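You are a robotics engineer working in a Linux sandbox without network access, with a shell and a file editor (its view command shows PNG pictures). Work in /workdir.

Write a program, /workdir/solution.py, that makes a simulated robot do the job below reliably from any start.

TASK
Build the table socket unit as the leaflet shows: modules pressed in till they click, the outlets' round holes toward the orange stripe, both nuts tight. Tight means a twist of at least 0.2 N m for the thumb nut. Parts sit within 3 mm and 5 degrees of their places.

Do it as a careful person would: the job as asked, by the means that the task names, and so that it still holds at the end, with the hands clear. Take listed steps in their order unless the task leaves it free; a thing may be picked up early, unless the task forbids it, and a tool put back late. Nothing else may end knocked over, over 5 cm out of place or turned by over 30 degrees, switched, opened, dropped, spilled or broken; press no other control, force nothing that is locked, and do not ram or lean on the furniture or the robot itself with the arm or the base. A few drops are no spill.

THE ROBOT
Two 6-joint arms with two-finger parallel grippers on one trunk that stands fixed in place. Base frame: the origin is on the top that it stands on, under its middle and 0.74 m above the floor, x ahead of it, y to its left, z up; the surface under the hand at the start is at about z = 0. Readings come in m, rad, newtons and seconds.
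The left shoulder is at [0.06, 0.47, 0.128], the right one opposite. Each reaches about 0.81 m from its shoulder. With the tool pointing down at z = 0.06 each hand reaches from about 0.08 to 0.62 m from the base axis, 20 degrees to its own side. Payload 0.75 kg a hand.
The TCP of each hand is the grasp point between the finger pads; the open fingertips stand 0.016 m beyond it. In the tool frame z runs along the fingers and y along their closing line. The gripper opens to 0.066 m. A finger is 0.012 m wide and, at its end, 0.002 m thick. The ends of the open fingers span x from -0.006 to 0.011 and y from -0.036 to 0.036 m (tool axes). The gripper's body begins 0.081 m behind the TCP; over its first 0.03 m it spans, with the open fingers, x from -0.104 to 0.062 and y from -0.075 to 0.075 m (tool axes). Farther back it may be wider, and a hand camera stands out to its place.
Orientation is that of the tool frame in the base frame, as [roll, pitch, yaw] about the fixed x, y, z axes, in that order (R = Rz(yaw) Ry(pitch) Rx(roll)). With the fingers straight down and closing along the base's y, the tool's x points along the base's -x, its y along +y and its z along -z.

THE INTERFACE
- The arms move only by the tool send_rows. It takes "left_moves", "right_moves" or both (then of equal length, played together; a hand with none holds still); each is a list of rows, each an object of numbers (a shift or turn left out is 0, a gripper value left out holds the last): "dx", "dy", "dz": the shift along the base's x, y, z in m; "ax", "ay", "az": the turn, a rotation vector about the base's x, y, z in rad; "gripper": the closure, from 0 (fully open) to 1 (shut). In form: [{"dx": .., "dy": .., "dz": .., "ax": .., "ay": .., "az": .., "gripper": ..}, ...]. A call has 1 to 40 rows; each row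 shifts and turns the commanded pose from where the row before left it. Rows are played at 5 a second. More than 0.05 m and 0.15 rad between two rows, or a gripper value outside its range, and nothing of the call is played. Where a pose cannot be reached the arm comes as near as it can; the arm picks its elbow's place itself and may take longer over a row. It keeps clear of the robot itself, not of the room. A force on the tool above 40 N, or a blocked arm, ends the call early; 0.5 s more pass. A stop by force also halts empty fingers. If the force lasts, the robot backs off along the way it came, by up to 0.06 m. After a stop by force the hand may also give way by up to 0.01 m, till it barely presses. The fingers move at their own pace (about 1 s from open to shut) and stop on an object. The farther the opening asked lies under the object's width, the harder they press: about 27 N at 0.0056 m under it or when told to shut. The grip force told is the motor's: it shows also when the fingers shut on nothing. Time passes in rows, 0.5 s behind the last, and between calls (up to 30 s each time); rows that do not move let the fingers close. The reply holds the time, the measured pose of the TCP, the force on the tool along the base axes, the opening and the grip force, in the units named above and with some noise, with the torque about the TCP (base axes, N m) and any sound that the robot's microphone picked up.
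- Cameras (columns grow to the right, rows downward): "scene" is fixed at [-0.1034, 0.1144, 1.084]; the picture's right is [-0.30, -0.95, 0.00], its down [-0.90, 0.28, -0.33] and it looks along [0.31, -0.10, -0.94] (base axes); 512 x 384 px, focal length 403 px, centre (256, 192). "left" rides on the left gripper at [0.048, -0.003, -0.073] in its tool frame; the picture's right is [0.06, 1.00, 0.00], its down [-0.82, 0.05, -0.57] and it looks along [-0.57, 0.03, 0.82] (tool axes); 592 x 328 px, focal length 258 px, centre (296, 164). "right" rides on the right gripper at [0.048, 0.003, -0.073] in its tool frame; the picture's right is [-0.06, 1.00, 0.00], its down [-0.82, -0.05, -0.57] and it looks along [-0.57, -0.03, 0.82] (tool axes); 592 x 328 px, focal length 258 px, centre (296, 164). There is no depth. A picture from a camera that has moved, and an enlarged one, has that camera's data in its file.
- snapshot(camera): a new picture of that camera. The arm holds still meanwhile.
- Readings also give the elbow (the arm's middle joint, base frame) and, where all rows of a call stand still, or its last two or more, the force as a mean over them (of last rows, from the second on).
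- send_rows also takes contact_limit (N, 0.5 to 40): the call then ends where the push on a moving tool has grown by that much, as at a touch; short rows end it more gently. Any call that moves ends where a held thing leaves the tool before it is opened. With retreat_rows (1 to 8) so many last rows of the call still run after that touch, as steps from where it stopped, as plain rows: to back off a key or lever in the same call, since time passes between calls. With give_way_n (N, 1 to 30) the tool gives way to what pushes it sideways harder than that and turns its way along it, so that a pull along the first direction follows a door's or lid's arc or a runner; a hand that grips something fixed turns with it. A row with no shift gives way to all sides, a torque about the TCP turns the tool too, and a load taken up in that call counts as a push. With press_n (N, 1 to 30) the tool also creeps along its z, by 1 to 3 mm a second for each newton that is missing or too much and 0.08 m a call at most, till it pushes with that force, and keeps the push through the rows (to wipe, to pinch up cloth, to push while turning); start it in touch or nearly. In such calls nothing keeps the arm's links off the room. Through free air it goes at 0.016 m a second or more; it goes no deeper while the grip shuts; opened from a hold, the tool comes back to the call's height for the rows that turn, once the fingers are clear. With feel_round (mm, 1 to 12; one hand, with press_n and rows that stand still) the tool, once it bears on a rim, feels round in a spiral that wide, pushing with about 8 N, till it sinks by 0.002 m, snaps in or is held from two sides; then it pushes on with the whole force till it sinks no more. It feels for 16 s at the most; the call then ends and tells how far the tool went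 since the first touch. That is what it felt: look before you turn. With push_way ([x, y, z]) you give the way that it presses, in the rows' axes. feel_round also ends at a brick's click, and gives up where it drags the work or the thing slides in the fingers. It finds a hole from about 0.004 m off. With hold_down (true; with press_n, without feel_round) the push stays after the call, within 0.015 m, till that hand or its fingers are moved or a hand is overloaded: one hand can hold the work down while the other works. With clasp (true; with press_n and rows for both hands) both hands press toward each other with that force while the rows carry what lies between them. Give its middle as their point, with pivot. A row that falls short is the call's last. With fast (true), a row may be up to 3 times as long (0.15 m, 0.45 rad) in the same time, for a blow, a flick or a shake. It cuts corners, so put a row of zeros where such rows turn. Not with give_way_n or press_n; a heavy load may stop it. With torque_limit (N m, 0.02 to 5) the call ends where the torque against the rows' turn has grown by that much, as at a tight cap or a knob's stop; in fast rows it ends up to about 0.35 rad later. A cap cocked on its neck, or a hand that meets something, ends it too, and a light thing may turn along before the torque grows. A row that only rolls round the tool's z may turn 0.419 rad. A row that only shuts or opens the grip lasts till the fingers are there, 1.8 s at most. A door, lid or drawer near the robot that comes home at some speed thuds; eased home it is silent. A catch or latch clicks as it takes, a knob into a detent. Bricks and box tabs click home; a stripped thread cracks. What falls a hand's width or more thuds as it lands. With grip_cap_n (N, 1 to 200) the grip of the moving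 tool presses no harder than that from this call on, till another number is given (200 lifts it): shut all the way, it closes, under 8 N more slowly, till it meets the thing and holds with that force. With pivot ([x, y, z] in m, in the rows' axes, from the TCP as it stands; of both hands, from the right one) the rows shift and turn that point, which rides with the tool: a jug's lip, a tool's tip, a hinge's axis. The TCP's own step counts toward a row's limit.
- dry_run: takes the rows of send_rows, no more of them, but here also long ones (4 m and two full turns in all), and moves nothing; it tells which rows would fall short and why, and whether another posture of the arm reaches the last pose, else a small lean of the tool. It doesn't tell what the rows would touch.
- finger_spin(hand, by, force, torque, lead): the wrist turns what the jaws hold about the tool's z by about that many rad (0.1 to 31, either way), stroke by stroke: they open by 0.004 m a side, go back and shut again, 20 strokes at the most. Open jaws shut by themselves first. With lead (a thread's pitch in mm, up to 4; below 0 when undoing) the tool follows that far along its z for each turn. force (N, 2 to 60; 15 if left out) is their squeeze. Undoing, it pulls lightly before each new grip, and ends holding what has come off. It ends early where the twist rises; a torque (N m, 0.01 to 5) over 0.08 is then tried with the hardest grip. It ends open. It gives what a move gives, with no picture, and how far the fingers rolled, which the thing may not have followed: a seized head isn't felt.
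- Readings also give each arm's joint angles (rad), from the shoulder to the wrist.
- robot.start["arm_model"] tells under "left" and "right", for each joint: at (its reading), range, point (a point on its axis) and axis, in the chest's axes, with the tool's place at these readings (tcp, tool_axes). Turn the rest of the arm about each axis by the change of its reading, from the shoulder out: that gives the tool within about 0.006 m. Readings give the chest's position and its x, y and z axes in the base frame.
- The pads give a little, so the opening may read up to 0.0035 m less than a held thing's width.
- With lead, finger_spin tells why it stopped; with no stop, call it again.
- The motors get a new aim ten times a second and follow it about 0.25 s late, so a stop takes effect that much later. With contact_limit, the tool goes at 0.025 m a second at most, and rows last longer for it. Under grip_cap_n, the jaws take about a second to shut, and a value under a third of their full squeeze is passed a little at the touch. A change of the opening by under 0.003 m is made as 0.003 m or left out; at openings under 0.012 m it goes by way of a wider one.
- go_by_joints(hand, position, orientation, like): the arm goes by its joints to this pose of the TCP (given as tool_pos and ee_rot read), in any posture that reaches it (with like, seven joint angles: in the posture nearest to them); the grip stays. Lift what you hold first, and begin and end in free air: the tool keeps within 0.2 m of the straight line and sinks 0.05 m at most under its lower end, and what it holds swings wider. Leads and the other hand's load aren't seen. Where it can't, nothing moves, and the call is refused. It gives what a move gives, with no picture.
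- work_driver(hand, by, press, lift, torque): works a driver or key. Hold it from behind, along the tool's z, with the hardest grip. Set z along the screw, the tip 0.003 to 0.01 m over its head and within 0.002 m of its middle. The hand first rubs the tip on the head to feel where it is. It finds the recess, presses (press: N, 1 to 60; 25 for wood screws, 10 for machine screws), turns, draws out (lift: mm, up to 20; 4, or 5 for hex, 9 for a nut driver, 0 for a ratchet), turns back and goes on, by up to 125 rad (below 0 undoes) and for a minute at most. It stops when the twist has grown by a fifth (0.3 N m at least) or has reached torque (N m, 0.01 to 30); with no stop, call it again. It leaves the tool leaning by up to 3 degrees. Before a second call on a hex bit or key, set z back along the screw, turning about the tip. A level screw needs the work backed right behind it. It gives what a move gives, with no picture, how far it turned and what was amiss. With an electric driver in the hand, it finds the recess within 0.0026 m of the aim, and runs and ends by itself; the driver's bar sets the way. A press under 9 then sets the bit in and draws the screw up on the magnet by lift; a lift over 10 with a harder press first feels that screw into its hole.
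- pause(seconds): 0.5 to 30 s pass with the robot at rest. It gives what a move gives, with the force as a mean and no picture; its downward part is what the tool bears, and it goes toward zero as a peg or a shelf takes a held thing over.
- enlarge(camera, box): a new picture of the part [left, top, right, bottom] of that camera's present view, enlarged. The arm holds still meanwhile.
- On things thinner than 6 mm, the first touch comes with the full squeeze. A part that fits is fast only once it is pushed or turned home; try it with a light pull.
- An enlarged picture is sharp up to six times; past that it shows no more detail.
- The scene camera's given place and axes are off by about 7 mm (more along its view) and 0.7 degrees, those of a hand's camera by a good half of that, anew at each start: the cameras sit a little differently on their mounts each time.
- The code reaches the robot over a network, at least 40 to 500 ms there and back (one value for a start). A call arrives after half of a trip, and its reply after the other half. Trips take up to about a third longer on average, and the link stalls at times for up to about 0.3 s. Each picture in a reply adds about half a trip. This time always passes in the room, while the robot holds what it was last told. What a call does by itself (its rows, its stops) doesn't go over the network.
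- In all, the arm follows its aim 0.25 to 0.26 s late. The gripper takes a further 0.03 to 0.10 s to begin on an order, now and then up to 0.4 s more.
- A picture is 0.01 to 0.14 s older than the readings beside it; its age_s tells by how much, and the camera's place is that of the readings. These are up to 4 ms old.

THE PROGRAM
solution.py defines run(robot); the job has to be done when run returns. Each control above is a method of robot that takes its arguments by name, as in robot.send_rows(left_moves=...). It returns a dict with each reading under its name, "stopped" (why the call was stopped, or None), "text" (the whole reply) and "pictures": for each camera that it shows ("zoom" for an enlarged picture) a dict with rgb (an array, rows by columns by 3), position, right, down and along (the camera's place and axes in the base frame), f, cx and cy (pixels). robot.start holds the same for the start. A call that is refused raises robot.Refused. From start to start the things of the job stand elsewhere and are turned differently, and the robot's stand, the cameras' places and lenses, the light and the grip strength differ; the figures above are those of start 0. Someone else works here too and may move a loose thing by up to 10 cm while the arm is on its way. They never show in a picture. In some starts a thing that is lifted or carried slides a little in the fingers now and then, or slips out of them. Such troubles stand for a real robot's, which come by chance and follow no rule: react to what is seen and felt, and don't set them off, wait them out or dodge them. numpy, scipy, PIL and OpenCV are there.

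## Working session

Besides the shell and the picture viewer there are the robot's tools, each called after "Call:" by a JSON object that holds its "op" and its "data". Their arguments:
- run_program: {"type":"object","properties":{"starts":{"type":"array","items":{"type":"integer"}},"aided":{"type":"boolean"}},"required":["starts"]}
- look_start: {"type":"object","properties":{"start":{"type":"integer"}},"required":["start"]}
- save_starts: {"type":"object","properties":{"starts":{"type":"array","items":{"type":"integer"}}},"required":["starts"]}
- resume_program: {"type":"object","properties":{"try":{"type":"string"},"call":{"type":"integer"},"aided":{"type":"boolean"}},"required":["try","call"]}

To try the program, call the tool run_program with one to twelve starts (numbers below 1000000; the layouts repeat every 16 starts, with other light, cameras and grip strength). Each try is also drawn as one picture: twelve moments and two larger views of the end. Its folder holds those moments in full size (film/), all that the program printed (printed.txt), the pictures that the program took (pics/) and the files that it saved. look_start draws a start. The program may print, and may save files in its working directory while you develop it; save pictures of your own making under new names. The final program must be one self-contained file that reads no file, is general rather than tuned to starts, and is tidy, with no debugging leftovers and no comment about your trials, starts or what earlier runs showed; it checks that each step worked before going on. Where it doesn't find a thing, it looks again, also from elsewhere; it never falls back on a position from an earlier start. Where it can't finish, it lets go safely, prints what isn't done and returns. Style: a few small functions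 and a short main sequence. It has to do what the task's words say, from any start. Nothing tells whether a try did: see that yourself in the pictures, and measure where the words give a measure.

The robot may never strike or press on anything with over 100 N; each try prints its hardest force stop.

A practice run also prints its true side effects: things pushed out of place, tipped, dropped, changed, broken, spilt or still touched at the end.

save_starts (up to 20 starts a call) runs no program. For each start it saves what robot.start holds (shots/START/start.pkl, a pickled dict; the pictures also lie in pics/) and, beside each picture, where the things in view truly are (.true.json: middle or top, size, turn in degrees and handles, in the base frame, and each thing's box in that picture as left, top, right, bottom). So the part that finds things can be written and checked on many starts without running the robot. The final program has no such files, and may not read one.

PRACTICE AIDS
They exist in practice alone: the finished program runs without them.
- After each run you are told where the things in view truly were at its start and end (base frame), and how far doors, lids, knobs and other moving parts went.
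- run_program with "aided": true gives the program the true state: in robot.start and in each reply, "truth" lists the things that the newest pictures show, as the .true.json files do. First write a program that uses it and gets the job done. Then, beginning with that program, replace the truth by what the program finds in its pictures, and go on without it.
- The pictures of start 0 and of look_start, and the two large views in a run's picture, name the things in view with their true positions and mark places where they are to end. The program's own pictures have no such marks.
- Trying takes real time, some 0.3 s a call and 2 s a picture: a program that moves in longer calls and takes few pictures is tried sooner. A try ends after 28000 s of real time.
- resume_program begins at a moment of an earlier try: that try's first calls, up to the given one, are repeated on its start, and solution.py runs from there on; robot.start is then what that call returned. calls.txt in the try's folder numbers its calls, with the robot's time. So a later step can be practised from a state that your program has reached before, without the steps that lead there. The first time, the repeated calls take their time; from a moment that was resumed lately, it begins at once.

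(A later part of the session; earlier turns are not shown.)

```bash
cd /workdir; cat src/a_base.py src/b_shapes.py src/c_view.py
```

```text
"""Builds the table socket unit: eight modules, the face plate and two thumb nuts.

Poses are 4 x 4 matrices in the base frame. A part's own frame lies in the middle of its top,
with z up. Every part is measured with the hand cameras right before it is taken or put in.
"""
from functools import cached_property
from itertools import chain, product

import cv2
import numpy as np
from numpy import pi, radians
from numpy.linalg import inv, norm
from scipy.optimize import least_squares
from scipy.spatial.transform import Rotation

MM = 1e-3
RANDOM = np.random.default_rng(0)


class Trouble(Exception):
    """A step did not work out."""


# ---------------------------------------------------------------- poses

def shift(x=0.0, y=0.0, z=0.0):
    return pose_of([x, y, z, 0, 0, 0])


def turn(x=0.0, y=0.0, z=0.0):
    return pose_of([0, 0, 0, x, y, z])


def pose_of(vector):
    """Pose, or stack of poses, from a shift and a rotation vector."""
    rows = np.array(vector, float).reshape(-1, 6)
    poses = np.tile(np.eye(4), (len(rows), 1, 1))
    poses[:, :3, :3], poses[:, :3, 3] = Rotation.from_rotvec(rows[:, 3:]).as_matrix(), rows[:, :3]
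    return poses.reshape(np.shape(vector)[:-1] + (4, 4))


def vector_of(pose):
    return np.r_[pose[:3, 3], Rotation.from_matrix(pose[:3, :3]).as_rotvec()]


def step_between(start, end):
    """Shift and turn, in base axes, that lead from one pose to another."""
    return np.r_[end[:3, 3] - start[:3, 3], vector_of(end @ inv(start))[3:]]


def apply(pose, points):
    return points @ np.swapaxes(pose[..., :3, :3], -1, -2) + pose[..., None, :3, 3]


def spread(mm, degrees, pose=np.eye(4)):
    """Uncertainty along and about the axes of a frame, for something with this pose in that frame."""
    return (np.array([np.ones(3) * mm * MM, np.ones(3) * radians(degrees)]) @ abs(pose[:3, :3])).ravel()


def distance(pose, other):
    return norm((pose - other)[:3, 3])


def tilt_of(pose):
    return np.arccos(np.clip(pose[2, 2], -1, 1))


DOWN = turn(y=pi)


# ---------------------------------------------------------------- the kit, in mm

BAYS = [(52 * (column - 1.5), 52 * (0.5 - row)) for row in range(2) for column in range(4)]
LEAFLET = ["charger", "video", "network", "audio", "fuse", "outlet", "outlet", "outlet"]
STUDS = [-122, 122]
PITCH, THREAD_PITCH = 52 * MM, 1.25
MODULE_TOP, PLATE_TOP, NUT_TOP = 12, 9, 27        # heights over the housing's top
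EITHER, LIGHT, DARK = 0, 1, -1                    # an outline's inside against its outside


def outline(corners, inside=EITHER, step=4, closed=True):
    """Samples along a polygon: point, tangent (lighter side to its left), whether that counts, and a 1."""
    corners, rows = np.array(corners, float), []
    for a, b in list(zip(corners, np.roll(corners, -1, 0)))[:None if closed else -1]:
        count = max(1, round(norm(b - a) / step))
        tangent = (b - a) / norm(b - a) * (inside or 1)
        rows += [[*(a + (b - a) * (k + 0.5) / count) * MM, *tangent, abs(inside), 1] for k in range(count)]
    return np.array(rows)


def silhouette(samples):
    """Marks samples as showing only where nothing of their own thing lies behind them."""
    return np.c_[samples[:, :7], np.full(len(samples), np.inf)]


def rectangle(x, y, z, length, width, inside=EITHER, step=4):
    signs = [(-1, -1), (1, -1), (1, 1), (-1, 1)]
    return outline([(x + i * length / 2, y + j * width / 2, z) for i, j in signs], inside, step)


def circle(x, y, z, diameter, inside=EITHER, count=12, lobes=0.0):
    angles = np.arange(count) * 2 * pi / count
    radii = diameter / 2 / np.cos(pi / count) + lobes * np.cos(12 * angles)
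    return outline([(x + r * np.cos(a), y + r * np.sin(a), z) for r, a in zip(radii, angles)], inside, 99)


def block(x, y, top, length, width, height):
    """A solid that hides what is behind it, as the map of the cube from -1 to 1 onto it."""
    return shift(x * MM, y * MM, (top - height / 2) * MM) @ np.diag([*np.r_[length, width, height] * MM / 2, 1])


def ribs(height):
    """The solids round the eight bays or windows."""
    return ([block(0, y, -0.3, 280, 13.4 if y else 6, height) for y in (-55.7, 0, 55.7)]
            + [block(x, 0, -0.3, 39 if abs(x) > 100 else 6, 125, height) for x in (-120.5, -52, 0, 52, 120.5)])


class Shape:
    """The edges that a thing shows and the solids that it is made of."""

    def __init__(self, edges=(), solids=()):
        self.edges, self.solids = np.vstack([np.zeros((0, 8)), *edges]), list(solids)

    def at(self, pose):
        edges = np.c_[apply(pose, self.edges[:, :3]), self.edges[:, 3:6] @ pose[:3, :3].T, self.edges[:, 6:]]
        return Shape([edges], [pose @ solid for solid in self.solids])

    def __add__(self, other):
        return Shape([self.edges, other.edges], self.solids + other.solids)


MARKS = {
    "charger": Shape(rectangle(0, y, 0, 13.7, 5.65, DARK, 3) for y in (-8, 8)),
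    "video": Shape([rectangle(0, 0, 0, 19.6, 6.1, DARK, 2)]),
    "network": Shape(rectangle(0, y, 0, 12.8, 10.4, DARK, 3) for y in (-9.2, 9.2)),
    "audio": Shape([circle(0, 0, 0, 13.7, LIGHT, 16), circle(0, 0, 0, 6.4, DARK)]),
    "fuse": Shape([circle(0, 0, 0, 20.7, DARK, 24)]),
    "outlet": Shape([rectangle(x, 6.4, 0, 3.9, 11, DARK, 3) for x in (-6.4, 6.4)] + [circle(0, -9.2, 0, 8.6, DARK)]),
}
CUBE = Shape([rectangle(0, 0, -1.1, 45, 45), silhouette(rectangle(0, 0, -33, 45, 45, step=6)),
              rectangle(0, 0, -36, 41.6, 41.6, step=6)]
             + [outline([(x, y, -2), (x, y, -33)], step=6, closed=False) for x, y in product((-22.1, 22.1), repeat=2)],
             [block(0, 0, -1.2, 44, 44, 31.7), block(0, 0, -32, 41, 41, 3.8)])
HOUSING = Shape([rectangle(0, 0, 0, 280, 125, DARK, 7), rectangle(0, -56, 0, 200, 8, LIGHT, 7)]
                + [rectangle(x, y, 0, 46, 46, DARK, 7) for x, y in BAYS]
                + [rectangle(x + side, y, -25.6, 4, 12, LIGHT) for x, y in BAYS for side in (-9, 9)], ribs(31))
PLATE = Shape([rectangle(0, 0, 0, 280, 125, step=7), rectangle(0, 0, 19, 100, 4, step=7)]
              + [rectangle(x, y, 0, 46.5, 46.5, step=7) for x, y in BAYS] + [circle(x, 0, 0, 8.7) for x in STUDS],
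              [block(0, 0, 18.7, 99.6, 3.6, 19), *ribs(6.7)])
NUT = Shape([silhouette(circle(0, 0, z, 26.4, DARK, 72, lobes=0.42)) for z in (-2.2, -16.5)]
            + [silhouette(outline([(x, y, -3), (x, y, -16)], step=2, closed=False))
               for x, y in 13.6 * np.c_[np.cos(np.arange(12) * pi / 6), np.sin(np.arange(12) * pi / 6)]]
            + [circle(0, 0, 0, 23.6, count=24), silhouette(circle(0, 0, -18, 24, count=24))],
            [turn(z=a) @ block(0, 0, *size) for a in np.arange(6) * pi / 6
             for size in ((-2.4, 25, 6.7, 13.9), (-0.2, 22.3, 6, 17.6))])
MODULES = list(MARKS)
SHAPES = {**{kind: CUBE + MARKS[kind] + MARKS[kind] for kind in MODULES}, "nut": NUT, "plate": PLATE}
OUTLINES = {kind: Shape([silhouette(shape.edges)], shape.solids)
            for kind, shape in {**dict.fromkeys(MODULES, CUBE), "nut": NUT}.items()}
SYMMETRY = {"outlet": 1, "charger": 2, "video": 2, "network": 2, "fuse": 4, "audio": 4, "plate": 2, "nut": 12}
HEIGHT = {**dict.fromkeys(MODULES, 36 * MM), "nut": 18 * MM, "plate": 7 * MM}
WIDTH = {**dict.fromkeys(MODULES, 45 * MM), "nut": 27 * MM, "plate": 4 * MM}


def fingertips(opening):
    """The edges of the two fingers that the hand's camera sees, in the tool frame."""
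    edges = []
    for side in (-1, 1):
        y = opening / MM / 2
        corners = [(14.9, y + 7.75, -9), (8.4, y + 1.5, 16), (8.4, y, 16), (-1.8, y, 16), (-12.2, y + 2.75, -9)]
        edges.append(outline(np.array(corners) * [1, side, 1], LIGHT * side, 1.5, closed=False))
    return Shape(edges)


# ---------------------------------------------------------------- seeing

DIRECTIONS = 16
FINGER_RIM = np.array([(-42, 10, -80), (-3, -0.8, 17), (9, -0.8, 17), (9, 2.5, 17), (22.5, 14, -30), (22.5, 90, -30),
                       (-42, 120, -80)]) * MM


class View:
    """A picture of a hand's camera, with its pose and the part that the fingers leave free."""

    def __init__(self, picture, camera, tool, opening):
        self.rgb, self.camera, self.tool = picture["rgb"], camera, tool
        self.focal, self.centre = picture["f"], np.array([picture["cx"], picture["cy"]]) - 0.5
        self.size = np.array(self.rgb.shape[1::-1])
        self.smooth = cv2.GaussianBlur(self.rgb.astype(np.float32), (0, 0), 0.8)
        self.free = np.zeros(self.rgb.shape[:2], np.uint8)
        self.free[3:-3, 3:-3] = 1
        for side in (-1, 1) if opening is not None else ():
            rim = self.pixels(apply(tool, (FINGER_RIM + [0, opening / 2, 0]) * [1, side, 1]))
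            cv2.fillPoly(self.free, [rim.astype(np.int32)], 0)

    @cached_property
    def distances(self):
        """Distance to the nearest edge for each direction: with its light side, then regardless."""
        image = np.sqrt(cv2.GaussianBlur(self.smooth, (0, 0), 0.7) + 4)
        slopes = [cv2.Sobel(image, cv2.CV_32F, *order) for order in ((1, 0), (0, 1))]
        channel = np.hypot(*slopes).argmax(2)[..., None]
        dx, dy = (np.take_along_axis(slope, channel, 2)[..., 0] for slope in slopes)
        edge = cv2.Canny((dx * 100).astype(np.int16), (dy * 100).astype(np.int16), 50, 90, L2gradient=True) > 0
        direction = np.arctan2(dy, dx) / (2 * pi) * DIRECTIONS
        near = [edge & (abs((direction - k + DIRECTIONS / 2) % DIRECTIONS - DIRECTIONS / 2) < 1)
                for k in range(DIRECTIONS)]
        maps = np.array([cv2.distanceTransform(np.uint8(~found), cv2.DIST_L2, 3) for found in near])
        return np.concatenate([maps, np.minimum(maps, np.roll(maps, DIRECTIONS // 2, 0))])

    def pixels(self, points):
        local = apply(inv(self.camera), points)
        return local[..., :2] / np.maximum(local[..., 2:], MM) * self.focal + self.centre

    def index(self, pixels):
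        column, row = np.moveaxis(np.clip(pixels + 0.5, 0, self.size - 1).astype(int), -1, 0)
        return row, column

    def project(self, poses, edges):
        """Pixels of edge samples, and their normals toward the lighter side."""
        local = inv(self.camera) @ poses
        points = apply(local, edges[:, :3])
        tangents = edges[:, 3:6] @ np.swapaxes(local[..., :3, :3], -1, -2)
        flat = points[..., :2] / np.maximum(points[..., 2:], MM)
        along = tangents[..., :2] - flat * tangents[..., 2:]
        return flat * self.focal + self.centre, along[..., ::-1] * [1, -1]

    def visible(self, pose, shape, solids=()):
        """The edge samples that neither the fingers, nor the thing itself, nor other solids hide."""
        points = apply(pose, shape.edges[:, :3])
        seen = self.free[self.index(self.pixels(points))] > 0
        for solid, depth in [(pose @ own, shape.edges[:, 7]) for own in shape.solids] + [(other, 1) for other in solids]:
            eye = apply(inv(solid), self.camera[None, :3, 3])
            rays = apply(inv(solid), points) - eye + 1e-12
            low, high = np.sort([(-1 - eye) / rays, (1 - eye) / rays], 0)
            seen &= low.max(1) > np.minimum(high.min(1), depth)
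        edges = shape.edges[seen]
        edges[:, 3:6] *= np.sign((inv(pose) @ self.camera)[2, 3] - edges[:, 2:3])
        return edges

    def mismatch(self, poses, edges, reach):
        """For each pose, how far the edges lie from like ones in the picture, from 0 to 1."""
        pixels, normals = self.project(poses, edges)
        direction = np.round(np.arctan2(normals[..., 1], normals[..., 0]) / (2 * pi) * DIRECTIONS).astype(int)
        where = self.index(pixels)
        away = self.distances[(direction % DIRECTIONS + DIRECTIONS * (edges[:, 6] == EITHER), *where)]
        return (np.where(self.free[where], np.minimum(away / reach, 1), 0.7).sum(-1) + 1) / (len(edges) + 1)

    def match(self, pose, edges, reach):
        """The picture's edge next to each sample: its pixel, its normal and whether there is one."""
        pixels, normals = self.project(pose, edges)
        normals /= norm(normals, axis=1, keepdims=True) + 1e-12
        offsets = np.arange(-reach - 1, reach + 1.1, 0.25)
        line = np.float32(pixels[:, None] + offsets[:, None] * normals[:, None])
        colours = cv2.remap(self.smooth, line[..., 0], line[..., 1], cv2.INTER_LINEAR, borderMode=cv2.BORDER_REPLICATE)
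        slope, offsets = colours[:, 4:] - colours[:, :-4], offsets[2:-2]
        rising = slope.max(2) + slope.min(2) >= 0
        strength = norm(slope, axis=2) * (rising | (edges[:, 6:7] == EITHER))
        best = (strength * np.exp(-0.5 * (offsets / reach) ** 2)).argmax(1)
        weight = np.exp(-0.5 * (offsets - offsets[best, None]) ** 2) * strength ** 4 + 1e-9
        offset = (weight * offsets).sum(1) / weight.sum(1)
        found = (strength[np.arange(len(best)), best] > 4) & (abs(offsets[best]) < reach)
        return pixels + offset[:, None] * normals, normals, found


def search(view, shape, guess, sigma, solids=(), rounds=12, count=300):
    """Cross-entropy search for the pose, near a guess, at which a shape's edges meet the picture's."""
    mean, covariance = np.zeros(6), np.diag(sigma ** 2)
    scale = view.focal / norm(guess[:3, 3] - view.camera[:3, 3])
    for reach in np.geomspace(np.clip(2 * scale * sigma[:3].max(), 4, 16), 2.5, rounds):
        edges = view.visible(guess @ pose_of(mean), shape, solids)
        if len(edges) < 8:
            break
        tries = RANDOM.multivariate_normal(mean, covariance, count)
        tries[0] = mean
        cost = view.mismatch(guess @ pose_of(tries), edges[::1 + len(edges) // 250], reach)
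        best = tries[np.argsort(cost + 0.002 * ((tries / sigma) ** 2).sum(1))[:count // 10]]
        moved, mean = best.mean(0) - mean, best.mean(0)
        covariance = 1.2 * np.cov(best.T) + 0.15 * np.outer(moved, moved) + 0.1 * covariance
    return guess @ pose_of(mean)


def refine(view, shape, pose, guess, sigma, solids=()):
    """Fits a pose to a fraction of a pixel. Its score is about the share of the edges that were found."""
    offset, score = vector_of(inv(guess) @ pose) / sigma, 0.0
    for reach in (4, 3, 2, 2):
        edges = view.visible(pose, shape, solids)
        if len(edges) < 8:
            return pose, 0.0
        pixels, normals, found = view.match(pose, edges, reach)

        def misses(x):
            miss = ((view.project(guess @ pose_of(x * sigma), edges)[0] - pixels) * normals).sum(1)[found]
            return np.r_[np.sign(miss) * np.sqrt(np.log1p((5 * miss / reach) ** 2)), x]

        result = least_squares(misses, offset, max_nfev=20)
        offset, score = result.x, (abs(result.fun[:-6]) < 1.4).sum() / (len(edges) + min(len(shape.edges) / 20, 30))
        pose = guess @ pose_of(offset * sigma)
    return pose, score


def fit(view, shape, guess, sigma, solids=()):
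    return refine(view, shape, search(view, shape, guess, sigma, solids), guess, sigma, solids)


def best_fit(view, shape, guesses, sigma, solids=()):
    return max((fit(view, shape, guess, sigma, solids) for guess in guesses), key=lambda found: found[1])


def fit_grid(view, shape, guess, solids=()):
    """Fits the housing or the plate, and makes sure that it is not a bay off."""
    sigma = spread(10, 4)
    pose, _ = fit(view, shape, guess, sigma, solids)
    others = [pose @ shift(x, y) for x, y in product((0, -PITCH, PITCH), repeat=2) if x or y]
    others.sort(key=lambda other: view.mismatch(other, view.visible(other, shape, solids), 3))
    fits = [refine(view, shape, other, other, sigma, solids) for other in [pose] + others[:3]]
    return max(fits, key=lambda found: found[1] + 0.04 * (found is fits[0]))


def orange(view, pose):
    """How orange the picture is where a housing in this pose has its stripe."""
    where = view.index(view.pixels(apply(pose, np.linspace((-95, -56, 0), (95, -56, 0), 40) * MM)))
    red, _, blue = view.smooth[where].T
    return max(0, np.sort((red - blue) * view.free[where])[-12:].mean())


def scan(view, shape, height, tilt=0.0):
    """Poses of a large flat shape anywhere in the work area, the likeliest first."""
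    edges = shape.edges[abs(shape.edges[:, 2]) < MM][::3]
    grid = np.mgrid[0.1:0.53:0.012, -0.24:0.25:0.012, height:1:1, 0:1, 0:1, 0:2 * pi:0.12].reshape(6, -1).T
    reach = 0.01 * view.focal / apply(inv(view.camera), grid[:, :3])[:, 2:].clip(0.1)
    parts = np.array_split(np.arange(len(grid)), 40)
    cost = np.concatenate([view.mismatch(pose_of(grid[part]) @ turn(x=tilt), edges, reach[part]) for part in parts])
    for _ in range(8):
        best = grid[cost.argmin()]
        cost[norm((grid - best) / [0.04, 0.04, 1, 1, 1, 0.3], axis=1) < 1] = 1
        yield pose_of(best) @ turn(x=tilt)
```

```bash
cd /workdir; cat src/d_arm.py src/e_calib.py src/f_parts.py
```

```text
# ---------------------------------------------------------------- moving

JOINT_LOW = np.array([-2.9, -1.5, 0.3, -2.9, 0.3, -2.9])
JOINT_HIGH = np.array([2.9, 1.35, 2.8, 2.9, 2.1, 2.9])
ELBOW_CRANK = 0.196                                       # the upper arm's angle to the line shoulder - elbow
HAND_CORNERS = np.array([*product((-104, -20, 62), (-75, 0, 75), (-81, -111)), (75, 0, -60), (0, 0, -200)]) * MM
STIFFNESS = np.array([200, 250, 300, 80, 80, 80])        # of the joints, in N m per rad
WALL_Y, WORK_TOP, CARRY_HEIGHT = -0.59, 0.05, 0.125
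MAST_RADIUS, FOOT_RADIUS, FOOT_TOP = 0.04, 0.092, 0.182   # the camera's mast and the arm's own foot
LEANS = radians([0, 8, -8, 15, -15, 22, -22, 29, -29, 36, -36])
FULL_OPENING, FINGERTIPS = 66 * MM, shift(x=3.3 * MM, z=16 * MM)
ROW_KEYS = ("dx", "dy", "dz", "ax", "ay", "az")


def camera_pose(picture):
    pose = shift(*picture["position"])
    pose[:3, :3] = Rotation.from_matrix(np.array([picture[k] for k in ("right", "down", "along")]).T).as_matrix()
    return pose


class Arm:
    """One arm with its gripper and camera. Poses in and out are true ones, not the motors' readings."""

    def __init__(self, robot, side):
        self.robot, self.side, self.outward = robot, side, 1 if side == "left" else -1
        model = robot.start["arm_model"][side]
        joints = np.array([*np.array(model["point"])[[1, 3, 5]], model["tcp"]]) + robot.start["chest position"]
        self.shoulder, self.links = joints[0], norm(np.diff(joints, axis=0), axis=1)
        self.zero, self.lag, self.leaflet = np.zeros(6), np.zeros(6), (0.5, 0.0)
        self.load = None                                  # kind and pose in the tool frame of what it holds
        self.read(robot.start)
        self.mount = self.rough_mount = inv(self.pose) @ camera_pose(robot.start["pictures"][side])

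    def forward(self, q):
        upper, fore, hand = self.links
        return (shift(*self.shoulder) @ turn(z=q[0]) @ turn(y=q[1]) @ shift(z=upper) @ turn(y=q[2])
                @ pose_of([0, 0, fore, 0, 0, q[3]]) @ turn(y=q[4]) @ pose_of([0, 0, hand, 0, 0, q[5]]))

    def inverse(self, pose):
        """Joint angles for a tool pose, with the elbow up; the arm stretched where it is too far."""
        upper, fore, hand = self.links
        x, y, z = wrist = pose[:3, 3] - hand * pose[:3, 2] - self.shoulder
        elbow = np.arccos(np.clip((wrist @ wrist - upper ** 2 - fore ** 2) / (2 * upper * fore), -1, 1))
        waist = np.arctan2(y, x)
        shoulder = np.arctan2(np.hypot(x, y), z) - np.arctan2(fore * np.sin(elbow), upper + fore * np.cos(elbow))
        rest = inv(turn(z=waist) @ turn(y=shoulder + elbow)) @ pose
        return np.array([waist, shoulder, elbow, np.arctan2(rest[1, 2], rest[0, 2]), tilt_of(rest),
                         np.arctan2(rest[2, 1], -rest[2, 0])])

    def slack(self, q):
        """How far friction keeps each joint behind its command; at the shoulder it grows with the reach."""
        reach = self.links[0] * np.sin(q[1]) + self.links[1] * np.sin(q[1] + q[2])
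        return np.array([1.6, 26 * reach, 5.5, 1.8, 1.5, 1.5]) * 1e-3

    def wall_room(self, q):
        """Room between the wall and the elbow, which swings back when the hand works near the shoulder."""
        behind = self.links[0] * np.sin(ELBOW_CRANK - q[1]) + 0.02
        return self.shoulder[1] - behind * np.sin(q[0]) - 0.05 * np.cos(q[0]) - WALL_Y

    def strain(self, pose):
        """How cramped a tool pose is: 0 with room all round, 1 at a joint's end or against something."""
        q, (x, y, z) = self.inverse(pose), apply(pose, HAND_CORNERS).T
        gaps = [self.wall_room(q), y.min() - WALL_Y, z.min() - WORK_TOP, np.hypot(x, y).min() - MAST_RADIUS,
                np.maximum(np.hypot(x - self.shoulder[0], y - self.shoulder[1]) - FOOT_RADIUS, z - FOOT_TOP).min(),
                np.maximum(self.leaflet[0] + 0.7 * z - x, abs(y - self.leaflet[1]) - 0.3).min()]
        room = np.r_[np.minimum(q - JOINT_LOW, JOINT_HIGH - q) / 0.25, np.array(gaps) / 0.02]
        return (np.maximum(1 - room, 0) ** 2).sum()

    def aim(self, point, back, lean=None, roll=0.0):
        """A pose with the fingers pointing at a point from some way back; if no lean is given, the least that is easy."""
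        if lean is None:
            poses = [self.aim(point, back, lean, roll) for lean in LEANS]
            return poses[np.argmin([self.strain(pose) + lean ** 2 for pose, lean in zip(poses, LEANS)])]
        outward = np.arctan2(*(point - self.shoulder)[1::-1])
        return shift(*point) @ turn(z=outward) @ turn(y=pi - lean) @ pose_of([0, 0, -back, 0, 0, roll])

    def overlook(self, x, aside, z, lean):
        """A pose over this arm's side of the table with the camera looking ahead."""
        return shift(x, aside * self.outward, z) @ turn(y=pi - lean)

    def read(self, reply):
        pose = shift(*reply[self.side + "_tool_pos"])
        pose[:3, :3] = Rotation.from_euler("xyz", reply[self.side + "_ee_rot"]).as_matrix()
        self.q, self.opening = self.inverse(pose), reply[self.side + "_width"]
        self.force = np.array(reply[self.side + "_ft_force"])
        return reply

    @property
    def pose(self):
        return self.forward(self.q + self.zero)

    def look(self, at_fingers=False):
        picture = self.robot.snapshot(camera=self.side)["pictures"][self.side]
        return View(picture, self.pose @ self.mount, self.pose, None if at_fingers else self.opening)

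    def send(self, rows, **options):
        reply = self.read(self.robot.send_rows(**{self.side + "_moves": rows}, **options))
        if reply["stopped"]:
            self.lag = np.zeros(6)
            if not options or "left the tool" in reply["stopped"]:
                raise Trouble(reply["stopped"])
        return reply

    def follow(self, path, rest=1):
        """Goes through true joint angles, each command leading its joint by the friction's lag."""
        previous, command, rows = self.q, self.forward(self.q + self.lag), []
        for q in np.array(path) - self.zero:
            self.lag = np.where(abs(q - previous) > 3e-4, np.sign(q - previous) * self.slack(q), self.lag)
            step = step_between(command, self.forward(q + self.lag))
            count = int(max(norm(step[:3]) / 0.049, norm(step[3:]) / 0.148)) + 1
            rows += [dict(zip(ROW_KEYS, (step / count).tolist()))] * count
            previous, command = q, self.forward(q + self.lag)
        rows += [{}] * rest
        report = "\n".join(self.send(rows[first:first + 40])["text"] for first in range(0, len(rows), 40))
        if distance(self.pose, self.forward(path[-1])) > 0.04:
            raise Trouble(f"the {self.side} arm fell short")
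        return report

    def straight(self, goal, speed):
        start = self.pose
        step = vector_of(inv(start) @ goal)
        count = int(max(norm(step[:3]) / speed, norm(step[3:]) / 0.5) * 5) + 1
        return [self.inverse(start @ pose_of(step * k / count)) for k in range(count + 1)]

    def line(self, goal, speed=0.1):
        self.follow(self.straight(goal, speed)[1:])

    def swing(self, goal):
        """Goes up to the carrying height, across by the joints and down to a pose."""
        start, end = self.q + self.zero, self.inverse(goal)
        count = int(max(abs(end - start).max() / 0.11, norm(step_between(self.pose, goal)[:3]) / 0.035)) + 1
        path = []
        for pose in map(self.forward, np.linspace(start, end, count + 1)):
            pose = shift(z=max(0, CARRY_HEIGHT - pose[2, 3])) @ pose
            while self.wall_room(self.inverse(pose)) < 0.01:
                pose = shift(x=2 * MM) @ pose
            while self.inverse(pose)[2] < JOINT_LOW[2] + 0.1:
                pose = shift(*(self.shoulder - pose[:3, 3])[:2] / 200) @ pose
            path.append(self.inverse(pose))
        self.follow(path + [end], rest=2)

    def push(self, goal, force):
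        """Goes to a pose, bears on it with a force and comes back; gives the robot's report."""
        path = self.straight(goal, 0.03)
        tips = [(self.forward(path[-1] + step) @ FINGERTIPS)[:3, 3] for step in np.eye(7, 6, -1) * 1e-4]
        lead = (np.array(tips[1:]) - tips[0]) / 1e-4 @ force / STIFFNESS
        path += [path[-1] + lead * share for share in (0.25, 0.5, 0.75, 1, 1, 1)]
        return self.follow(path + path[::-2])

    def feel_in(self, way, force, radius):
        """Presses what it holds along a way and feels round for the opening."""
        reply = self.send([{}] * 2, press_n=force, push_way=way.tolist(), feel_round=radius)
        if not reply["stopped"]:
            self.send([dict(zip(ROW_KEYS, (way * MM).tolist()))] * 8, contact_limit=0.5)

    def spin(self, angle, torque):
        """Screws down what lies between the fingers, and ends with them open."""
        self.load, self.lag = None, np.zeros(6)
        self.read(self.robot.finger_spin(hand=self.side, by=float(angle), lead=THREAD_PITCH, torque=torque))

    def twist(self, torque):
        """Grips and turns in small steps, up to a torque; gives the most that the wrist felt twice in a row."""
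        axis, felt, borne = self.pose[:3, 2], [0.0], 0.0
        self.grip(0)
        while borne < torque and len(felt) < (20 if borne > 0.1 else 5):
            reply = self.send([dict(zip(ROW_KEYS[3:], (0.02 * axis).tolist())), {}, {}])
            felt.append(-axis @ reply[self.side + "_wrist_torque"])
            borne = max(borne, min(felt[-2:]))
        log("   twist", np.array(felt))
        return borne

    def grip(self, opening):
        self.send([{"gripper": float(np.clip(1 - opening / FULL_OPENING, 0, 1))}])

    def let_go(self, margin):
        self.load = None
        self.grip(self.opening + margin)

def calibrate(sightings, housing):
    """Finds the joints' zeros and the cameras' aim from views of the housing.

    A sighting is an arm, its joint readings and the housing's pose in the frame of its camera.
    Gives the housing's pose and whether the sightings agree on it.
    """
    arms = list(dict.fromkeys(arm for arm, _, _ in sightings))
    sigma = np.r_[radians([1, 1.5, 1.5, 3, 3, 3]), spread(0.3, 0.4)]

    def unpack(x):
        return {arm: (own[:6], FINGERTIPS @ pose_of(own[6:]) @ inv(FINGERTIPS) @ arm.rough_mount)
                for arm, own in zip(arms, x[6:].reshape(-1, 12) * sigma)}

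    def misses(x):
        models, pose = unpack(x), housing @ pose_of(x[:6] * spread(10, 3))
        errors = [vector_of(inv(pose) @ arm.forward(q + models[arm][0]) @ models[arm][1] @ seen) / spread(0.7, 0.25)
                  for arm, q, seen in sightings]
        return np.r_[np.arcsinh(np.ravel(errors)), x[6:]]

    result = least_squares(misses, np.zeros(6 + 12 * len(arms)))
    for arm, model in unpack(result.x).items():
        arm.zero, arm.mount = model
    log("calibrated", len(sightings), abs(result.fun).max())
    return housing @ pose_of(result.x[:6] * spread(10, 3)), abs(result.fun).max() < 3



# ---------------------------------------------------------------- finding the small parts

HUES = {"fuse": (356, 19), "video": (57, 19), "network": (152, 38), "charger": (217, 19), "audio": (254, 29)}
TOP_HEIGHT = {**dict.fromkeys(MODULES, 0.045), "nut": 0.027}
FACES = pose_of(np.c_[np.zeros((24, 3)), Rotation.create_group("O").as_rotvec()])     # the ways to lay a cube down
TILTS = [turn()] + [turn(0.4 * np.cos(a), 0.4 * np.sin(a)) for a in np.arange(6) * pi / 3]
MAP_X, MAP_Y = np.mgrid[0.04:0.57:0.002, -0.56:0.56:0.002]


def disc(radius):
    return cv2.getStructuringElement(cv2.MORPH_ELLIPSE, (2 * radius + 1,) * 2)


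def coloured(rgb, kind):
    """Which pixels have the hue of a kind of module, or are as grey as an outlet or a nut."""
    hue, saturation, value = cv2.split(cv2.cvtColor(rgb, cv2.COLOR_RGB2HSV))
    if kind not in HUES:
        return saturation < (0.6 if kind == "nut" else 0.35)
    return (abs((hue - HUES[kind][0] + 180) % 360 - 180) < HUES[kind][1]) & (saturation > 0.37) & (value > 50)


def spots(view, kind):
    """Places in a view that look like a kind of part, the likeliest first."""
    points = np.dstack([MAP_X, MAP_Y, np.full_like(MAP_X, TOP_HEIGHT[kind] - 0.006)])
    pixels = np.float32(view.pixels(points))
    free = view.free[view.index(pixels)] > 0
    top_view = cv2.remap(view.smooth, pixels[..., 0], pixels[..., 1], cv2.INTER_LINEAR)
    right, light, value = free & coloured(top_view, kind), top_view.min(2) * free, top_view.max(2) * free
    if kind == "nut":
        likeness = cv2.blur(np.float32(right & (value < 0.5 * cv2.morphologyEx(value, cv2.MORPH_CLOSE, disc(13)))), (11, 11))
    elif kind == "outlet":
        holes = free & (light < 0.65 * cv2.morphologyEx(light, cv2.MORPH_CLOSE, disc(4)))
        stands_out = light > 1.1 * cv2.morphologyEx(np.where(free, light, 255), cv2.MORPH_OPEN, disc(18))
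        white = cv2.blur(np.float32(right & (light > 0.7 * np.percentile(light[free], 80))), (17, 17))
        likeness = white * cv2.blur(np.float32(6 * holes + 0.5 * stands_out), (15, 15)).clip(0, 1)
    else:
        likeness = cv2.blur(np.float32(right), (21, 21))
    likeness = cv2.GaussianBlur(likeness, (0, 0), 3)
    peaks = (likeness == cv2.dilate(likeness, disc(12))) & (likeness > 0.25)
    return [np.r_[point[:2], TOP_HEIGHT[kind]] for point in points[peaks][np.argsort(-likeness[peaks])]]


def about_middle(kind, turns):
    return shift(z=-HEIGHT[kind] / 2) @ turns @ shift(z=HEIGHT[kind] / 2)


def middle_of(kind, pose):
    return (pose @ shift(z=-HEIGHT[kind] / 2))[:3, 3]


def upright(pose):
    return pose[2, 2] > 0.7


def half_height(kind, pose):
    """From a part's middle down to its lowest point."""
    return (HEIGHT[kind] * abs(pose[2, 2]) + WIDTH[kind] * np.sin(tilt_of(pose))) / 2


def ring_colours(view, pose, diameter):
    """The colours, in one column, on a circle round a pose's origin."""
    where = view.index(view.pixels(apply(pose, circle(0, 0, 0, diameter / MM, count=24)[:, :3])))
    return view.smooth[where][(view.free[where] > 0) | (view.free[where].sum() == 0), None]


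def colour_fits(view, kind, pose):
    """Whether a part in this pose has its colour: an outlet is the lightest thing around, a nut the darkest."""
    top = shift(*middle_of(kind, pose)) @ shift(z=HEIGHT[kind] / 2)
    inside, outside = (ring_colours(view, top, share * WIDTH[kind]) for share in (0.7, 1.6))
    if kind == "nut":
        return np.median(inside.max(2)) < 0.7 * np.median(outside.max(2))
    white = inside.min(2) > 0.7 * np.percentile(outside.min(2), 90)
    return (coloured(inside, kind) & (white | (kind != "outlet"))).mean() > 0.5


def shape_for(view, kind, pose):
    """What to look for: a part that turns its top away is known by its outline alone."""
    eye = (inv(pose) @ view.camera)[:3, 3]
    return SHAPES[kind] if kind == "plate" or eye[2] > 0.5 * norm(eye) else OUTLINES[kind]


def evidence(view, kind, pose, solids=()):
    """How clearly a module's marks, or the hole under a nut, show where this pose has them; little if hidden."""
    if kind == "nut":
        underside = pose @ shift(z=-HEIGHT[kind])
        hole, rim = (np.median(ring_colours(view, underside, mm * MM)) for mm in (4, 17))
        return 1 - (hole + 2) / (rim + 2) if (inv(underside) @ view.camera)[2, 3] < 0 else 0.25
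    edges = view.visible(pose, Shape([MARKS[kind].edges], CUBE.solids), solids)
    return 1 - view.mismatch(pose, edges, 3) if len(edges) > 8 else 0.3


def right_way(view, kind, pose, solids=()):
    """Of the poses with the same outline, the one with the best evidence; with its score."""
    variants = pose @ about_middle(kind, FACES[abs(FACES[:, 2, 2]) > 0.5])
    fits = [refine(view, shape_for(view, kind, guess), guess, guess, spread(3, 1), solids) for guess in variants]
    return max(fits, key=lambda found: evidence(view, kind, found[0], solids) + found[1] / 2)


def fit_lying(view, kind, guesses, solids=()):
    """The best fit from some guesses. A part is likelier to lie flat than to lean, and likeliest upright."""
    def lean(pose):
        return np.arccos(min(1, abs(pose[2, :3]).max()))

    def rarity(pose):
        return 0.15 * lean(pose) if upright(pose) else 0.08 * (kind != "nut") + 0.5 * lean(pose)

    fits = [fit(view, shape_for(view, kind, guess), guess,
                spread(4, 7 if lean(guess) > 0.1 else [1.2, 1.2, 7], guess), solids) for guess in guesses]
    return right_way(view, kind, max(fits, key=lambda found: found[1] - rarity(found[0]))[0], solids)


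def fit_part(view, kind, point, solids=(), fallen=False):
    """The pose and score of a module or nut near a point. A fallen one may lie on any face, and higher up."""
    def best_placing(lie):
        poses = shifts @ lie
        edges = view.visible(poses[len(grid) // 2], shape_for(view, kind, poses[0]))
        cost = view.mismatch(poses, edges[::1 + len(edges) // 80], 0.004 * view.focal / norm(ray))
        return cost.min(), poses[cost.argmin()]

    ray = view.camera[:3, 3] - point
    grid = np.mgrid[-0.012:0.013:0.003, -0.012:0.013:0.003, 0:1].reshape(3, -1).T
    points = np.vstack([point + grid + ray * rise / ray[2] for rise in ((0, 0.017, 0.035, 0.05) if fallen else (0,))])
    shifts, guesses = pose_of(np.c_[points, np.zeros_like(points)]), []
    for tilt, quarters in product(TILTS, range(3 if fallen else 1)):
        face = about_middle(kind, turn(y=quarters * pi / 2))
        yaws = np.arange(0, 2 * pi / (SYMMETRY[kind] if quarters != 1 else 1), pi / 14)
        cost, pose = min((best_placing(tilt @ turn(z=yaw) @ face) for yaw in yaws), key=lambda placing: placing[0])
        guesses.append((cost + 0.2 * tilt_of(tilt), pose))
    guesses.sort(key=lambda guess: guess[0])
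    return fit_lying(view, kind, [pose for _, pose in guesses[:14]], solids)
```

```bash
cd /workdir; cat src/g_bench.py src/h_handle.py
```

```text
# ---------------------------------------------------------------- what is where

GOOD, FAIR = 0.7, 0.5                # scores from which a fit is believed: anywhere, and where it is expected
SURVEY = [(0.16, 0.05, 0.24, -0.35), (0.32, 0.05, 0.24, 0), (0.2, 0.17, 0.24, -0.35),       # x, |y|, z, lean
          (0.28, 0.25, 0.24, -0.35), (0.24, 0.37, 0.24, -0.35), (0.32, 0.41, 0.24, -0.2)]
MIDDLE = [(0.18, 0.05, 0.24, -0.15), (0.28, 0.08, 0.24, -0.1), (0.22, 0.18, 0.24, -0.2), (0.14, 0.1, 0.24, -0.2)]
FOOTPRINT = block(0, 0, 60, 280, 125, 100)         # the room over and under the housing's top or the plate
PARKED = (0.3, 0.45, 0.25, -0.25)
CALIBRATION = [(0.03, 0.14, 0.1, 1.1), (0.02, 0.12, 0.5, 0), (0.06, 0.12, 0.05, -1.2), (0, 0.11, 0.4, 2.4)]


def gap(points, solids):
    """The least distance from points to solids."""
    solids = np.array(solids)
    beyond = np.maximum(abs(apply(inv(solids), points)) - 1, 0) * norm(solids[:, None, :3, :3], axis=2)
    return norm(beyond, axis=2).min()


class Bench:
    """The two arms and what is known of the kit."""

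    def __init__(self, robot):
        self.robot, self.arms = robot, [Arm(robot, side) for side in ("left", "right")]
        self.housing = self.plate = self.board = None
        self.doubt = 0.0          # grows with failures, and makes for other choices
        self.fitted = []          # kind and pose in the housing's frame of what is built in
        self.loose = []           # kind, pose and score of the modules and nuts lying about

    @property
    def unit(self):
        """The shape of the housing with all that is built into it."""
        return sum((SHAPES[kind].at(place) for kind, place in self.fitted), HOUSING)

    def obstacles(self, but=None):
        things = [(self.unit, self.housing), (PLATE, self.plate)] + [(SHAPES[part[0]], part[1]) for part in self.loose]
        return [pose @ solid for shape, pose in things if pose is not None and pose is not but for solid in shape.solids]

    def move(self, arm, goal):
        """Brings one arm to a pose, with the other one out of its way."""
        for other in self.arms:
            if other is not arm and other.pose[1, 3] * other.outward < 0.35 + max(0, goal[1, 3] * other.outward) / 2:
                other.swing(other.overlook(*PARKED))
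        step = step_between(arm.pose, goal)
        (arm.line if norm(step[:3]) < 0.025 and norm(step[3:]) < 0.15 else arm.swing)(goal)

    def view_from(self, arm, goal):
        self.move(arm, goal)
        return arm.look()

    def nearest_arm(self, point):
        return min(self.arms, key=lambda arm: norm(arm.shoulder - point))

    def find_housing(self, arm):
        """Looks over the middle of the table for the housing, with an empty hand; gives the view that shows it."""
        def likelihood(found):
            as_before = 0 if self.housing is None else found[0][:3, 0] @ self.housing[:3, 0]
            return found[1] + orange(view, found[0]) / 400 + 0.05 * as_before

        arm = next(other for other in (arm, *self.arms) if not other.load)
        for place in MIDDLE + SURVEY[:3]:
            view = self.view_from(arm, arm.overlook(*place))
            for guess in scan(view, self.unit, 0.047):
                pose, score = fit_grid(view, self.unit, guess)
                if score > FAIR:
                    reverse = fit_grid(view, self.unit, pose @ turn(z=pi))
                    pose, score = max((pose, score), reverse, key=likelihood)
                    log("   stripe", orange(view, pose), orange(view, pose @ turn(z=pi)), round(score, 2), show(pose))
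                if score > GOOD - 0.05 * bool(self.fitted):
                    self.housing = pose
                    return view
        raise Trouble("the housing is not to be seen")

    def find_plate(self):
        """Looks for the plate: flat on the board, on the housing, or leaning on it."""
        solids = self.unit.at(self.housing).solids
        for place, arm in zip(MIDDLE * 2, [self.arms[1]] * 4 + [self.arms[0]] * 4):
            view = self.view_from(arm, arm.overlook(*place))
            lies = (scan(view, PLATE, *lie) for lie in ((0.024, 0), (0.064, 0), (0.045, 0.35)))
            for guess in chain([] if self.plate is None else [self.plate], *lies):
                pose, score = fit_grid(view, PLATE, guess, solids)
                if score > GOOD:
                    log("   plate", show(pose), round(score, 2))
                    self.plate = pose
                    return pose
        raise Trouble("the plate is not to be seen")

    def housing_in(self, view, solids):
        """Measures the housing anew; tells whether it is still about where it was."""
        pose, score = fit_grid(view, self.unit, self.housing, solids)
        log("   H", show(inv(self.housing) @ pose), round(score, 2))
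        if score < FAIR or distance(pose, self.housing) > 0.02:
            return False
        self.housing = pose
        return True

    def find_fingers(self, arm):
        """Corrects the camera's place on the hand by where it sees the fingertips."""
        for place in SURVEY[::-1] * 2:
            self.move(arm, arm.overlook(*place))
            view = arm.look(at_fingers=True)
            tool, score = best_fit(view, fingertips(arm.opening), [view.tool] * 4, spread(3, 0.3))
            if score > 0.75:
                arm.mount = arm.rough_mount = inv(tool) @ view.camera
                return
        raise Trouble(f"the {arm.side} camera does not show the fingertips")

    def sight_housing(self, arm):
        """Views of the housing from several postures of an arm, for its calibration."""
        view = self.find_housing(arm)
        sightings = [(arm, arm.q, inv(view.camera) @ self.housing)]
        for aside, back, lean, roll in CALIBRATION:
            point = self.housing[:3, 3] + [0, aside * arm.outward, -0.01]
            view = self.view_from(arm, arm.aim(point, back, lean, -roll * arm.outward))
            pose, score = fit_grid(view, self.unit, self.housing)
            if score > GOOD:
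                sightings.append((arm, arm.q, inv(view.camera) @ pose))
        return sightings

    def get_bearings(self):
        """Calibrates both arms on the housing, and finds the plate and the loose parts."""
        for arm in self.arms:
            self.find_fingers(arm)
        for _ in range(3):
            left, right = map(self.sight_housing, self.arms)
            self.housing, agree = calibrate(left + right, self.housing)
            if agree and min(len(left), len(right)) >= 4:
                break
        self.board = self.find_plate()[:3, 3] - [0.083, 0, 0.015]
        for arm in self.arms:
            arm.leaflet = self.board[:2] + [0.163, 0]
        self.survey()

    def can_lie(self, kind, pose):
        """Whether a loose part can be in this pose: not inside the kit nor, unless its colour proves it, in the air."""
        kit = self.unit.at(self.housing) + (Shape() if self.plate is None else PLATE.at(self.plate))
        middle = middle_of(kind, pose)
        foot = middle[2] - half_height(kind, pose) - self.board[2]
        borne = foot < 0.015 or gap(middle[None], self.obstacles()) < 0.75 * WIDTH[kind] or kind in HUES
        return borne and foot > -0.025 and gap(middle[None], kit.solids) > 0.35 * HEIGHT[kind]

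    def looks_right(self, view, kind, pose):
        """An upright module has to show its marks; so has an outlet on the plate, whose windows look like one."""
        on_plate = self.plate is not None and gap(middle_of(kind, pose)[None], [self.plate @ FOOTPRINT]) < 0.015
        needs_marks = kind != "nut" and upright(pose) or kind == "outlet" and on_plate and self.doubt < 0.1
        return colour_fits(view, kind, pose) and (not needs_marks or evidence(view, kind, pose) > 0.6)

    def note_parts(self, view, kind, fallen=False, near=None, reach=0):
        """Adds the parts that a view shows to the loose ones; of two in one place the likelier stays."""
        kit = [pose @ FOOTPRINT for pose in (self.housing, self.plate) if pose is not None]
        for point in spots(view, kind):
            room, leaflet = gap(point[None], kit), point[:2] - self.arms[0].leaflet
            if (room < 0.008 and not fallen or near is not None and norm((point - near)[:2]) > reach
                    or leaflet[0] > 0.01 and abs(leaflet[1]) < 0.25):
                continue
            pose, score = fit_part(view, kind, point, self.unit.at(self.housing).solids, fallen)
            rivals = [part for part in self.loose if norm(middle_of(*part[:2]) - middle_of(kind, pose)) < 0.028]
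            log("   part", kind, show(pose), round(score, 2), self.looks_right(view, kind, pose), self.can_lie(kind, pose), round(evidence(view, kind, pose), 2))
            if (score > GOOD - 0.08 * (kind == "nut" and fallen) and all(score > rival[2] for rival in rivals)
                    and (fallen or upright(pose)) and self.looks_right(view, kind, pose) and self.can_lie(kind, pose)):
                self.loose = [part for part in self.loose if not any(part is rival for rival in rivals)]
                self.loose.append((kind, pose, score))

    def survey(self, missing=None):
        """Notes all loose parts anew. For a missing one it looks more thoroughly, and from other places."""
        self.loose = []
        for arm, places in zip(self.arms[::-1], (SURVEY, SURVEY[::-1])):
            for place in places:
                view = self.view_from(arm, shift(*RANDOM.uniform(-0.025, 0.025, 2) * bool(missing)) @ arm.overlook(*place))
                for kind in (*MODULES, "nut"):
                    self.note_parts(view, kind, fallen=kind == missing)

    def forget(self, pose):
        self.loose = [part for part in self.loose if part[1] is not pose]

    def note_built_in(self, kind, place):
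        self.fitted.append((kind, place))
        self.loose = [part for part in self.loose if distance(part[1], self.housing @ place) > 0.03]
        self.plate = None if kind == "plate" else self.plate

    def look_near(self, kind, point, reach, back, roll=0):
        """The poses of parts that lie near a point and were not noted before, the likeliest first."""
        others, arm = list(self.loose), self.nearest_arm(point)
        view = self.view_from(arm, arm.aim(point, back, roll=roll) @ shift(x=(back - 0.09) / 2))
        self.note_parts(view, kind, True, point, reach)
        fresh = [part for part in self.loose if not any(part is other for other in others)]
        return [part[1] for part in sorted(fresh, key=lambda part: norm(part[1][:3, 3] - point) - part[2])]

    def look_round(self, kind, pose):
        """A fallen part is easily mistaken: it has to show from a side, and from an end, which tells its top."""
        self.forget(pose)
        for angles in ((pi / 2, -pi / 2), (0, pi)):
            point, heading = middle_of(kind, pose), np.arctan2(pose[1, 2], pose[0, 2])
            arm = self.nearest_arm(point)
            places = [shift(*point) @ turn(z=heading + angle) @ turn(y=pi - 0.3) @ shift(z=-0.09) for angle in angles]
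            view = self.view_from(arm, min(places, key=arm.strain))
            pose, score = fit_lying(view, kind, [pose] * 4, self.unit.at(self.housing).solids)
            log("   round", show(pose), round(score, 2), (middle_of(kind, pose) - point) / MM, round(evidence(view, kind, pose), 2))
            if score < FAIR + 0.08 or norm(middle_of(kind, pose) - point) > 0.012:
                return None
        self.loose.append((kind, pose, score))
        return pose

    def candidates(self, kind, wanted_at):
        """Where a loose part may be: as noted, near there, or anywhere on the table."""
        for again in (False, True):
            if again:
                self.find_housing(self.arms[0])
                if self.plate is not None:
                    self.find_plate()
                self.survey(kind)
            noted = [(score < 0.78, distance(pose, wanted_at) + RANDOM.random() * self.doubt, pose)
                     for other, pose, score in self.loose if other == kind]
            for _, _, pose in sorted(noted):
                yield pose
                self.find_housing(self.nearest_arm(pose[:3, 3]))
                for roll in (0, 1.7, -1.7):
                    yield from self.look_near(kind, middle_of(kind, pose), 0.17, 0.18, roll)

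    def find(self, kind, wanted_at):
        """The pose of a loose part, as seen from close by."""
        for noted in self.candidates(kind, wanted_at):
            self.forget(noted)
            for pose in self.look_near(kind, middle_of(kind, noted), 0.03, 0.09)[:1]:
                pose = pose if upright(pose) else self.look_round(kind, pose)
                if pose is not None:
                    return pose
        raise Trouble(f"no loose {kind} is to be seen")

# ---------------------------------------------------------------- taking a part and setting it down

PAD, NUT_PAD = shift(x=3 * MM, z=11 * MM), shift(z=11 * MM)     # where the fingers bear; a nut is held on the axis
GRIP_DEPTH = {**dict.fromkeys(MODULES, 8 * MM), "nut": 7 * MM, "plate": -9 * MM}      # of the pads, under its top
FINGER_POINTS = np.array([(x, side * y, z) for side in (-1, 1) for y, z, xs in
                          ((1, 16, (-2, 8)), (6, -4, (-10, 14)), (11, -24, (-18, 20))) for x in xs]) * MM


def places_for(kind, place):
    """The poses that count as one and the same place."""
    return [place @ turn(z=2 * pi * k / SYMMETRY[kind]) for k in range(SYMMETRY[kind])]


def crowding(tool, opening, solids):
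    points = FINGER_POINTS + np.outer(np.sign(FINGER_POINTS[:, 1]), [0, opening / 2, 0])
    return 5 * max(0, 1 - gap(apply(tool, points), solids) / 0.006) ** 4


def placing_cost(bench, arm, kind, place, grasp):
    """How awkward a grasp is at a part's place: cramped, leaning, or with the camera looking off the unit."""
    tool, lean = bench.housing @ place @ grasp, tilt_of(DOWN @ grasp)
    if lean > (0.1 if kind == "nut" else 0.8):
        return np.inf
    looking_off = norm(place[:2, 3]) - (place @ grasp)[:2, 0] @ place[:2, 3]
    return arm.strain(tool) + arm.strain(shift(z=0.04) @ tool) + lean ** 2 + 1.2 * looking_off


def grasps(kind, pose):
    """Tool poses in a part's frame that take it from above; each with the roll of the part onto its side."""
    pad = NUT_PAD if kind == "nut" else PAD
    for yaw, roll in product(np.arange(0, 2 * pi, {"plate": pi, "nut": pi / 6}.get(kind, pi / 2)), (0, 1, 2, -1)):
        face = shift(z=-HEIGHT[kind] / 2) @ turn(z=yaw) @ turn(y=roll * pi / 2)
        if tilt_of(pose @ face) < radians(50):
            top = (WIDTH if roll % 2 else HEIGHT)[kind] / 2
            for lean in LEANS:
                yield face @ shift(z=top - GRIP_DEPTH[kind]) @ turn(y=pi + lean) @ inv(pad), lean, roll


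def plan_grasp(bench, kind, pose, place):
    """The arm, grasp and opening that take a part with most room, and whether it can then go straight in."""
    solids, options = bench.obstacles(but=pose), []
    for arm, (grasp, lean, roll) in product(bench.arms, grasps(kind, pose)):
        cost = arm.strain(pose @ grasp) + arm.strain(pose @ grasp @ shift(z=-0.045)) + RANDOM.random() * bench.doubt
        if cost < 3:
            crowded, margin = min((crowding(pose @ grasp, WIDTH[kind] + margin, solids) + extra, margin)
                                  for margin, extra in ((0.014, 0), (0.007, 0.15)))
            direct = min(placing_cost(bench, arm, kind, same, grasp) for same in places_for(kind, place))
            by_rest = 2 + lean ** 2 + (roll != 0) * (tilt_of(DOWN @ grasp) if roll != 2 else 1 - abs(lean)) * 4
            options.append((cost + crowded + min(direct, by_rest), arm, grasp, margin, direct < by_rest))
    if not options:
        raise Trouble(f"the {kind} lies out of reach")
    log("plan", kind, round(min(options, key=lambda option: option[0])[0], 2))
    return min(options, key=lambda option: option[0])[1:]


def check_load(arm):
    """Measures the held part, which between the fingers can only slide and pivot; gives the view."""
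    (kind, held), view = arm.load, arm.look()
    sigma = spread([3, 0.4, 3], [0.7, 6, 0.7], held) + spread(0, [0, 0, 10 * (kind == "nut")])
    guesses = [view.tool @ shift(z=z) @ held for z in (0, 0, 0.004, 0.008)]
    pose, score = best_fit(view, shape_for(view, kind, guesses[0]), guesses, sigma)
    log("   held", show(inv(view.tool @ held) @ pose), round(score, 2), arm.opening)
    if score < FAIR - 0.1 * (kind == "plate") or arm.opening < WIDTH[kind] / 2:
        raise Trouble(f"the {kind} is not in the hand as it should be")
    arm.load = kind, inv(view.tool) @ pose
    return view


def take(bench, arm, kind, noted, grasp, margin):
    """Looks at a part from just over it, takes it and checks how it sits in the hand."""
    view = bench.view_from(arm, noted @ grasp @ shift(z=-0.045))
    solids = bench.unit.at(bench.housing).solids
    pose, score = best_fit(view, shape_for(view, kind, noted), [noted] * 4, spread(4, 3), solids)
    log("   pregrasp", show(inv(noted) @ pose), round(score, 2))
    if score < FAIR + 0.08 or distance(pose, noted) > 0.008 or tilt_of(inv(noted) @ pose) > 0.22:
        raise Trouble(f"the {kind} is no longer where it was")
    arm.grip(WIDTH[kind] + margin)
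    arm.line(pose @ grasp @ shift(z=-0.022))
    arm.line(pose @ grasp, speed=0.05)
    bench.forget(noted)
    arm.load = kind, inv(grasp)
    arm.grip(0)
    arm.line(shift(z=0.04) @ arm.pose)
    check_load(arm)


def resting_pose(bench, arm, near):
    """The tool's pose for leaving its load on a free spot of the board, as upright as can be."""
    (kind, held), solids, options = arm.load, bench.obstacles(), []
    for x, y, side in product(np.arange(-0.11, 0.1, 0.03), np.arange(0.18, 0.32, 0.03), (-1, 1)):
        x, y = bench.board[:2] + [x, side * y]
        room = gap(np.array([[x, y, 0.02]]), solids)
        options.append((40 * max(0, 0.075 - room) + norm([x, y] - near[:2]) + arm.strain(arm.aim([x, y, 0.04], 0)), x, y))
    free, options = sorted(options)[:4], []
    for (cost, x, y), yaw, lean in product(free, np.arange(0, 2 * pi, pi / 6), LEANS):
        tool = turn(z=yaw) @ turn(y=pi + lean)
        tilt, z = tilt_of(tool @ held), bench.board[2] + half_height(kind, tool @ held)
        tool = shift(*([x, y, z] - middle_of(kind, tool @ held))) @ tool
        quarters = round(tilt / (pi / 2))
        cost += 3 * quarters + 4 * (tilt - quarters * pi / 2) ** 2 + arm.strain(tool) + arm.strain(shift(z=0.04) @ tool)
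        options.append((cost, tool))
    log("   rest", round(min(options, key=lambda option: option[0])[0], 2))
    return min(options, key=lambda option: option[0])[1]


def set_down(bench, arm, near):
    """Leaves the load on the board; the plate goes back to where it was taken from."""
    kind, held = arm.load
    tool = bench.plate @ inv(held) if kind == "plate" else resting_pose(bench, arm, near)
    log("   set down", show(tool), show(tool @ held))
    bench.move(arm, shift(z=0.04) @ tool)
    arm.line(shift(z=0.012) @ tool)
    arm.line(tool, speed=0.03)
    arm.let_go(0.015)
    bench.loose += [] if kind == "plate" else [(kind, tool @ held, 1)]
    arm.line(shift(z=0.04) @ tool)
    arm.grip(FULL_OPENING)


def clear_hands(bench):
    """Empties, lifts and opens the hands. Where a load has gone, it is noted as lying under the hand."""
    for arm in bench.arms:
        if arm.load:
            arm.grip(0)
            (kind, held), point = arm.load, arm.pose[:3, 3]
            if arm.opening > WIDTH[kind] / 2:
                set_down(bench, arm, point)
            elif kind != "plate":
                bench.loose.append((kind, shift(*point[:2], 0.05), 1))
        if arm.opening < FULL_OPENING - 0.003 or arm.pose[2, 3] < 0.1:
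            arm.let_go(0.004)
            arm.line(shift(z=max(0, 0.115 - arm.pose[2, 3])) @ arm.pose)
            arm.grip(FULL_OPENING)
```

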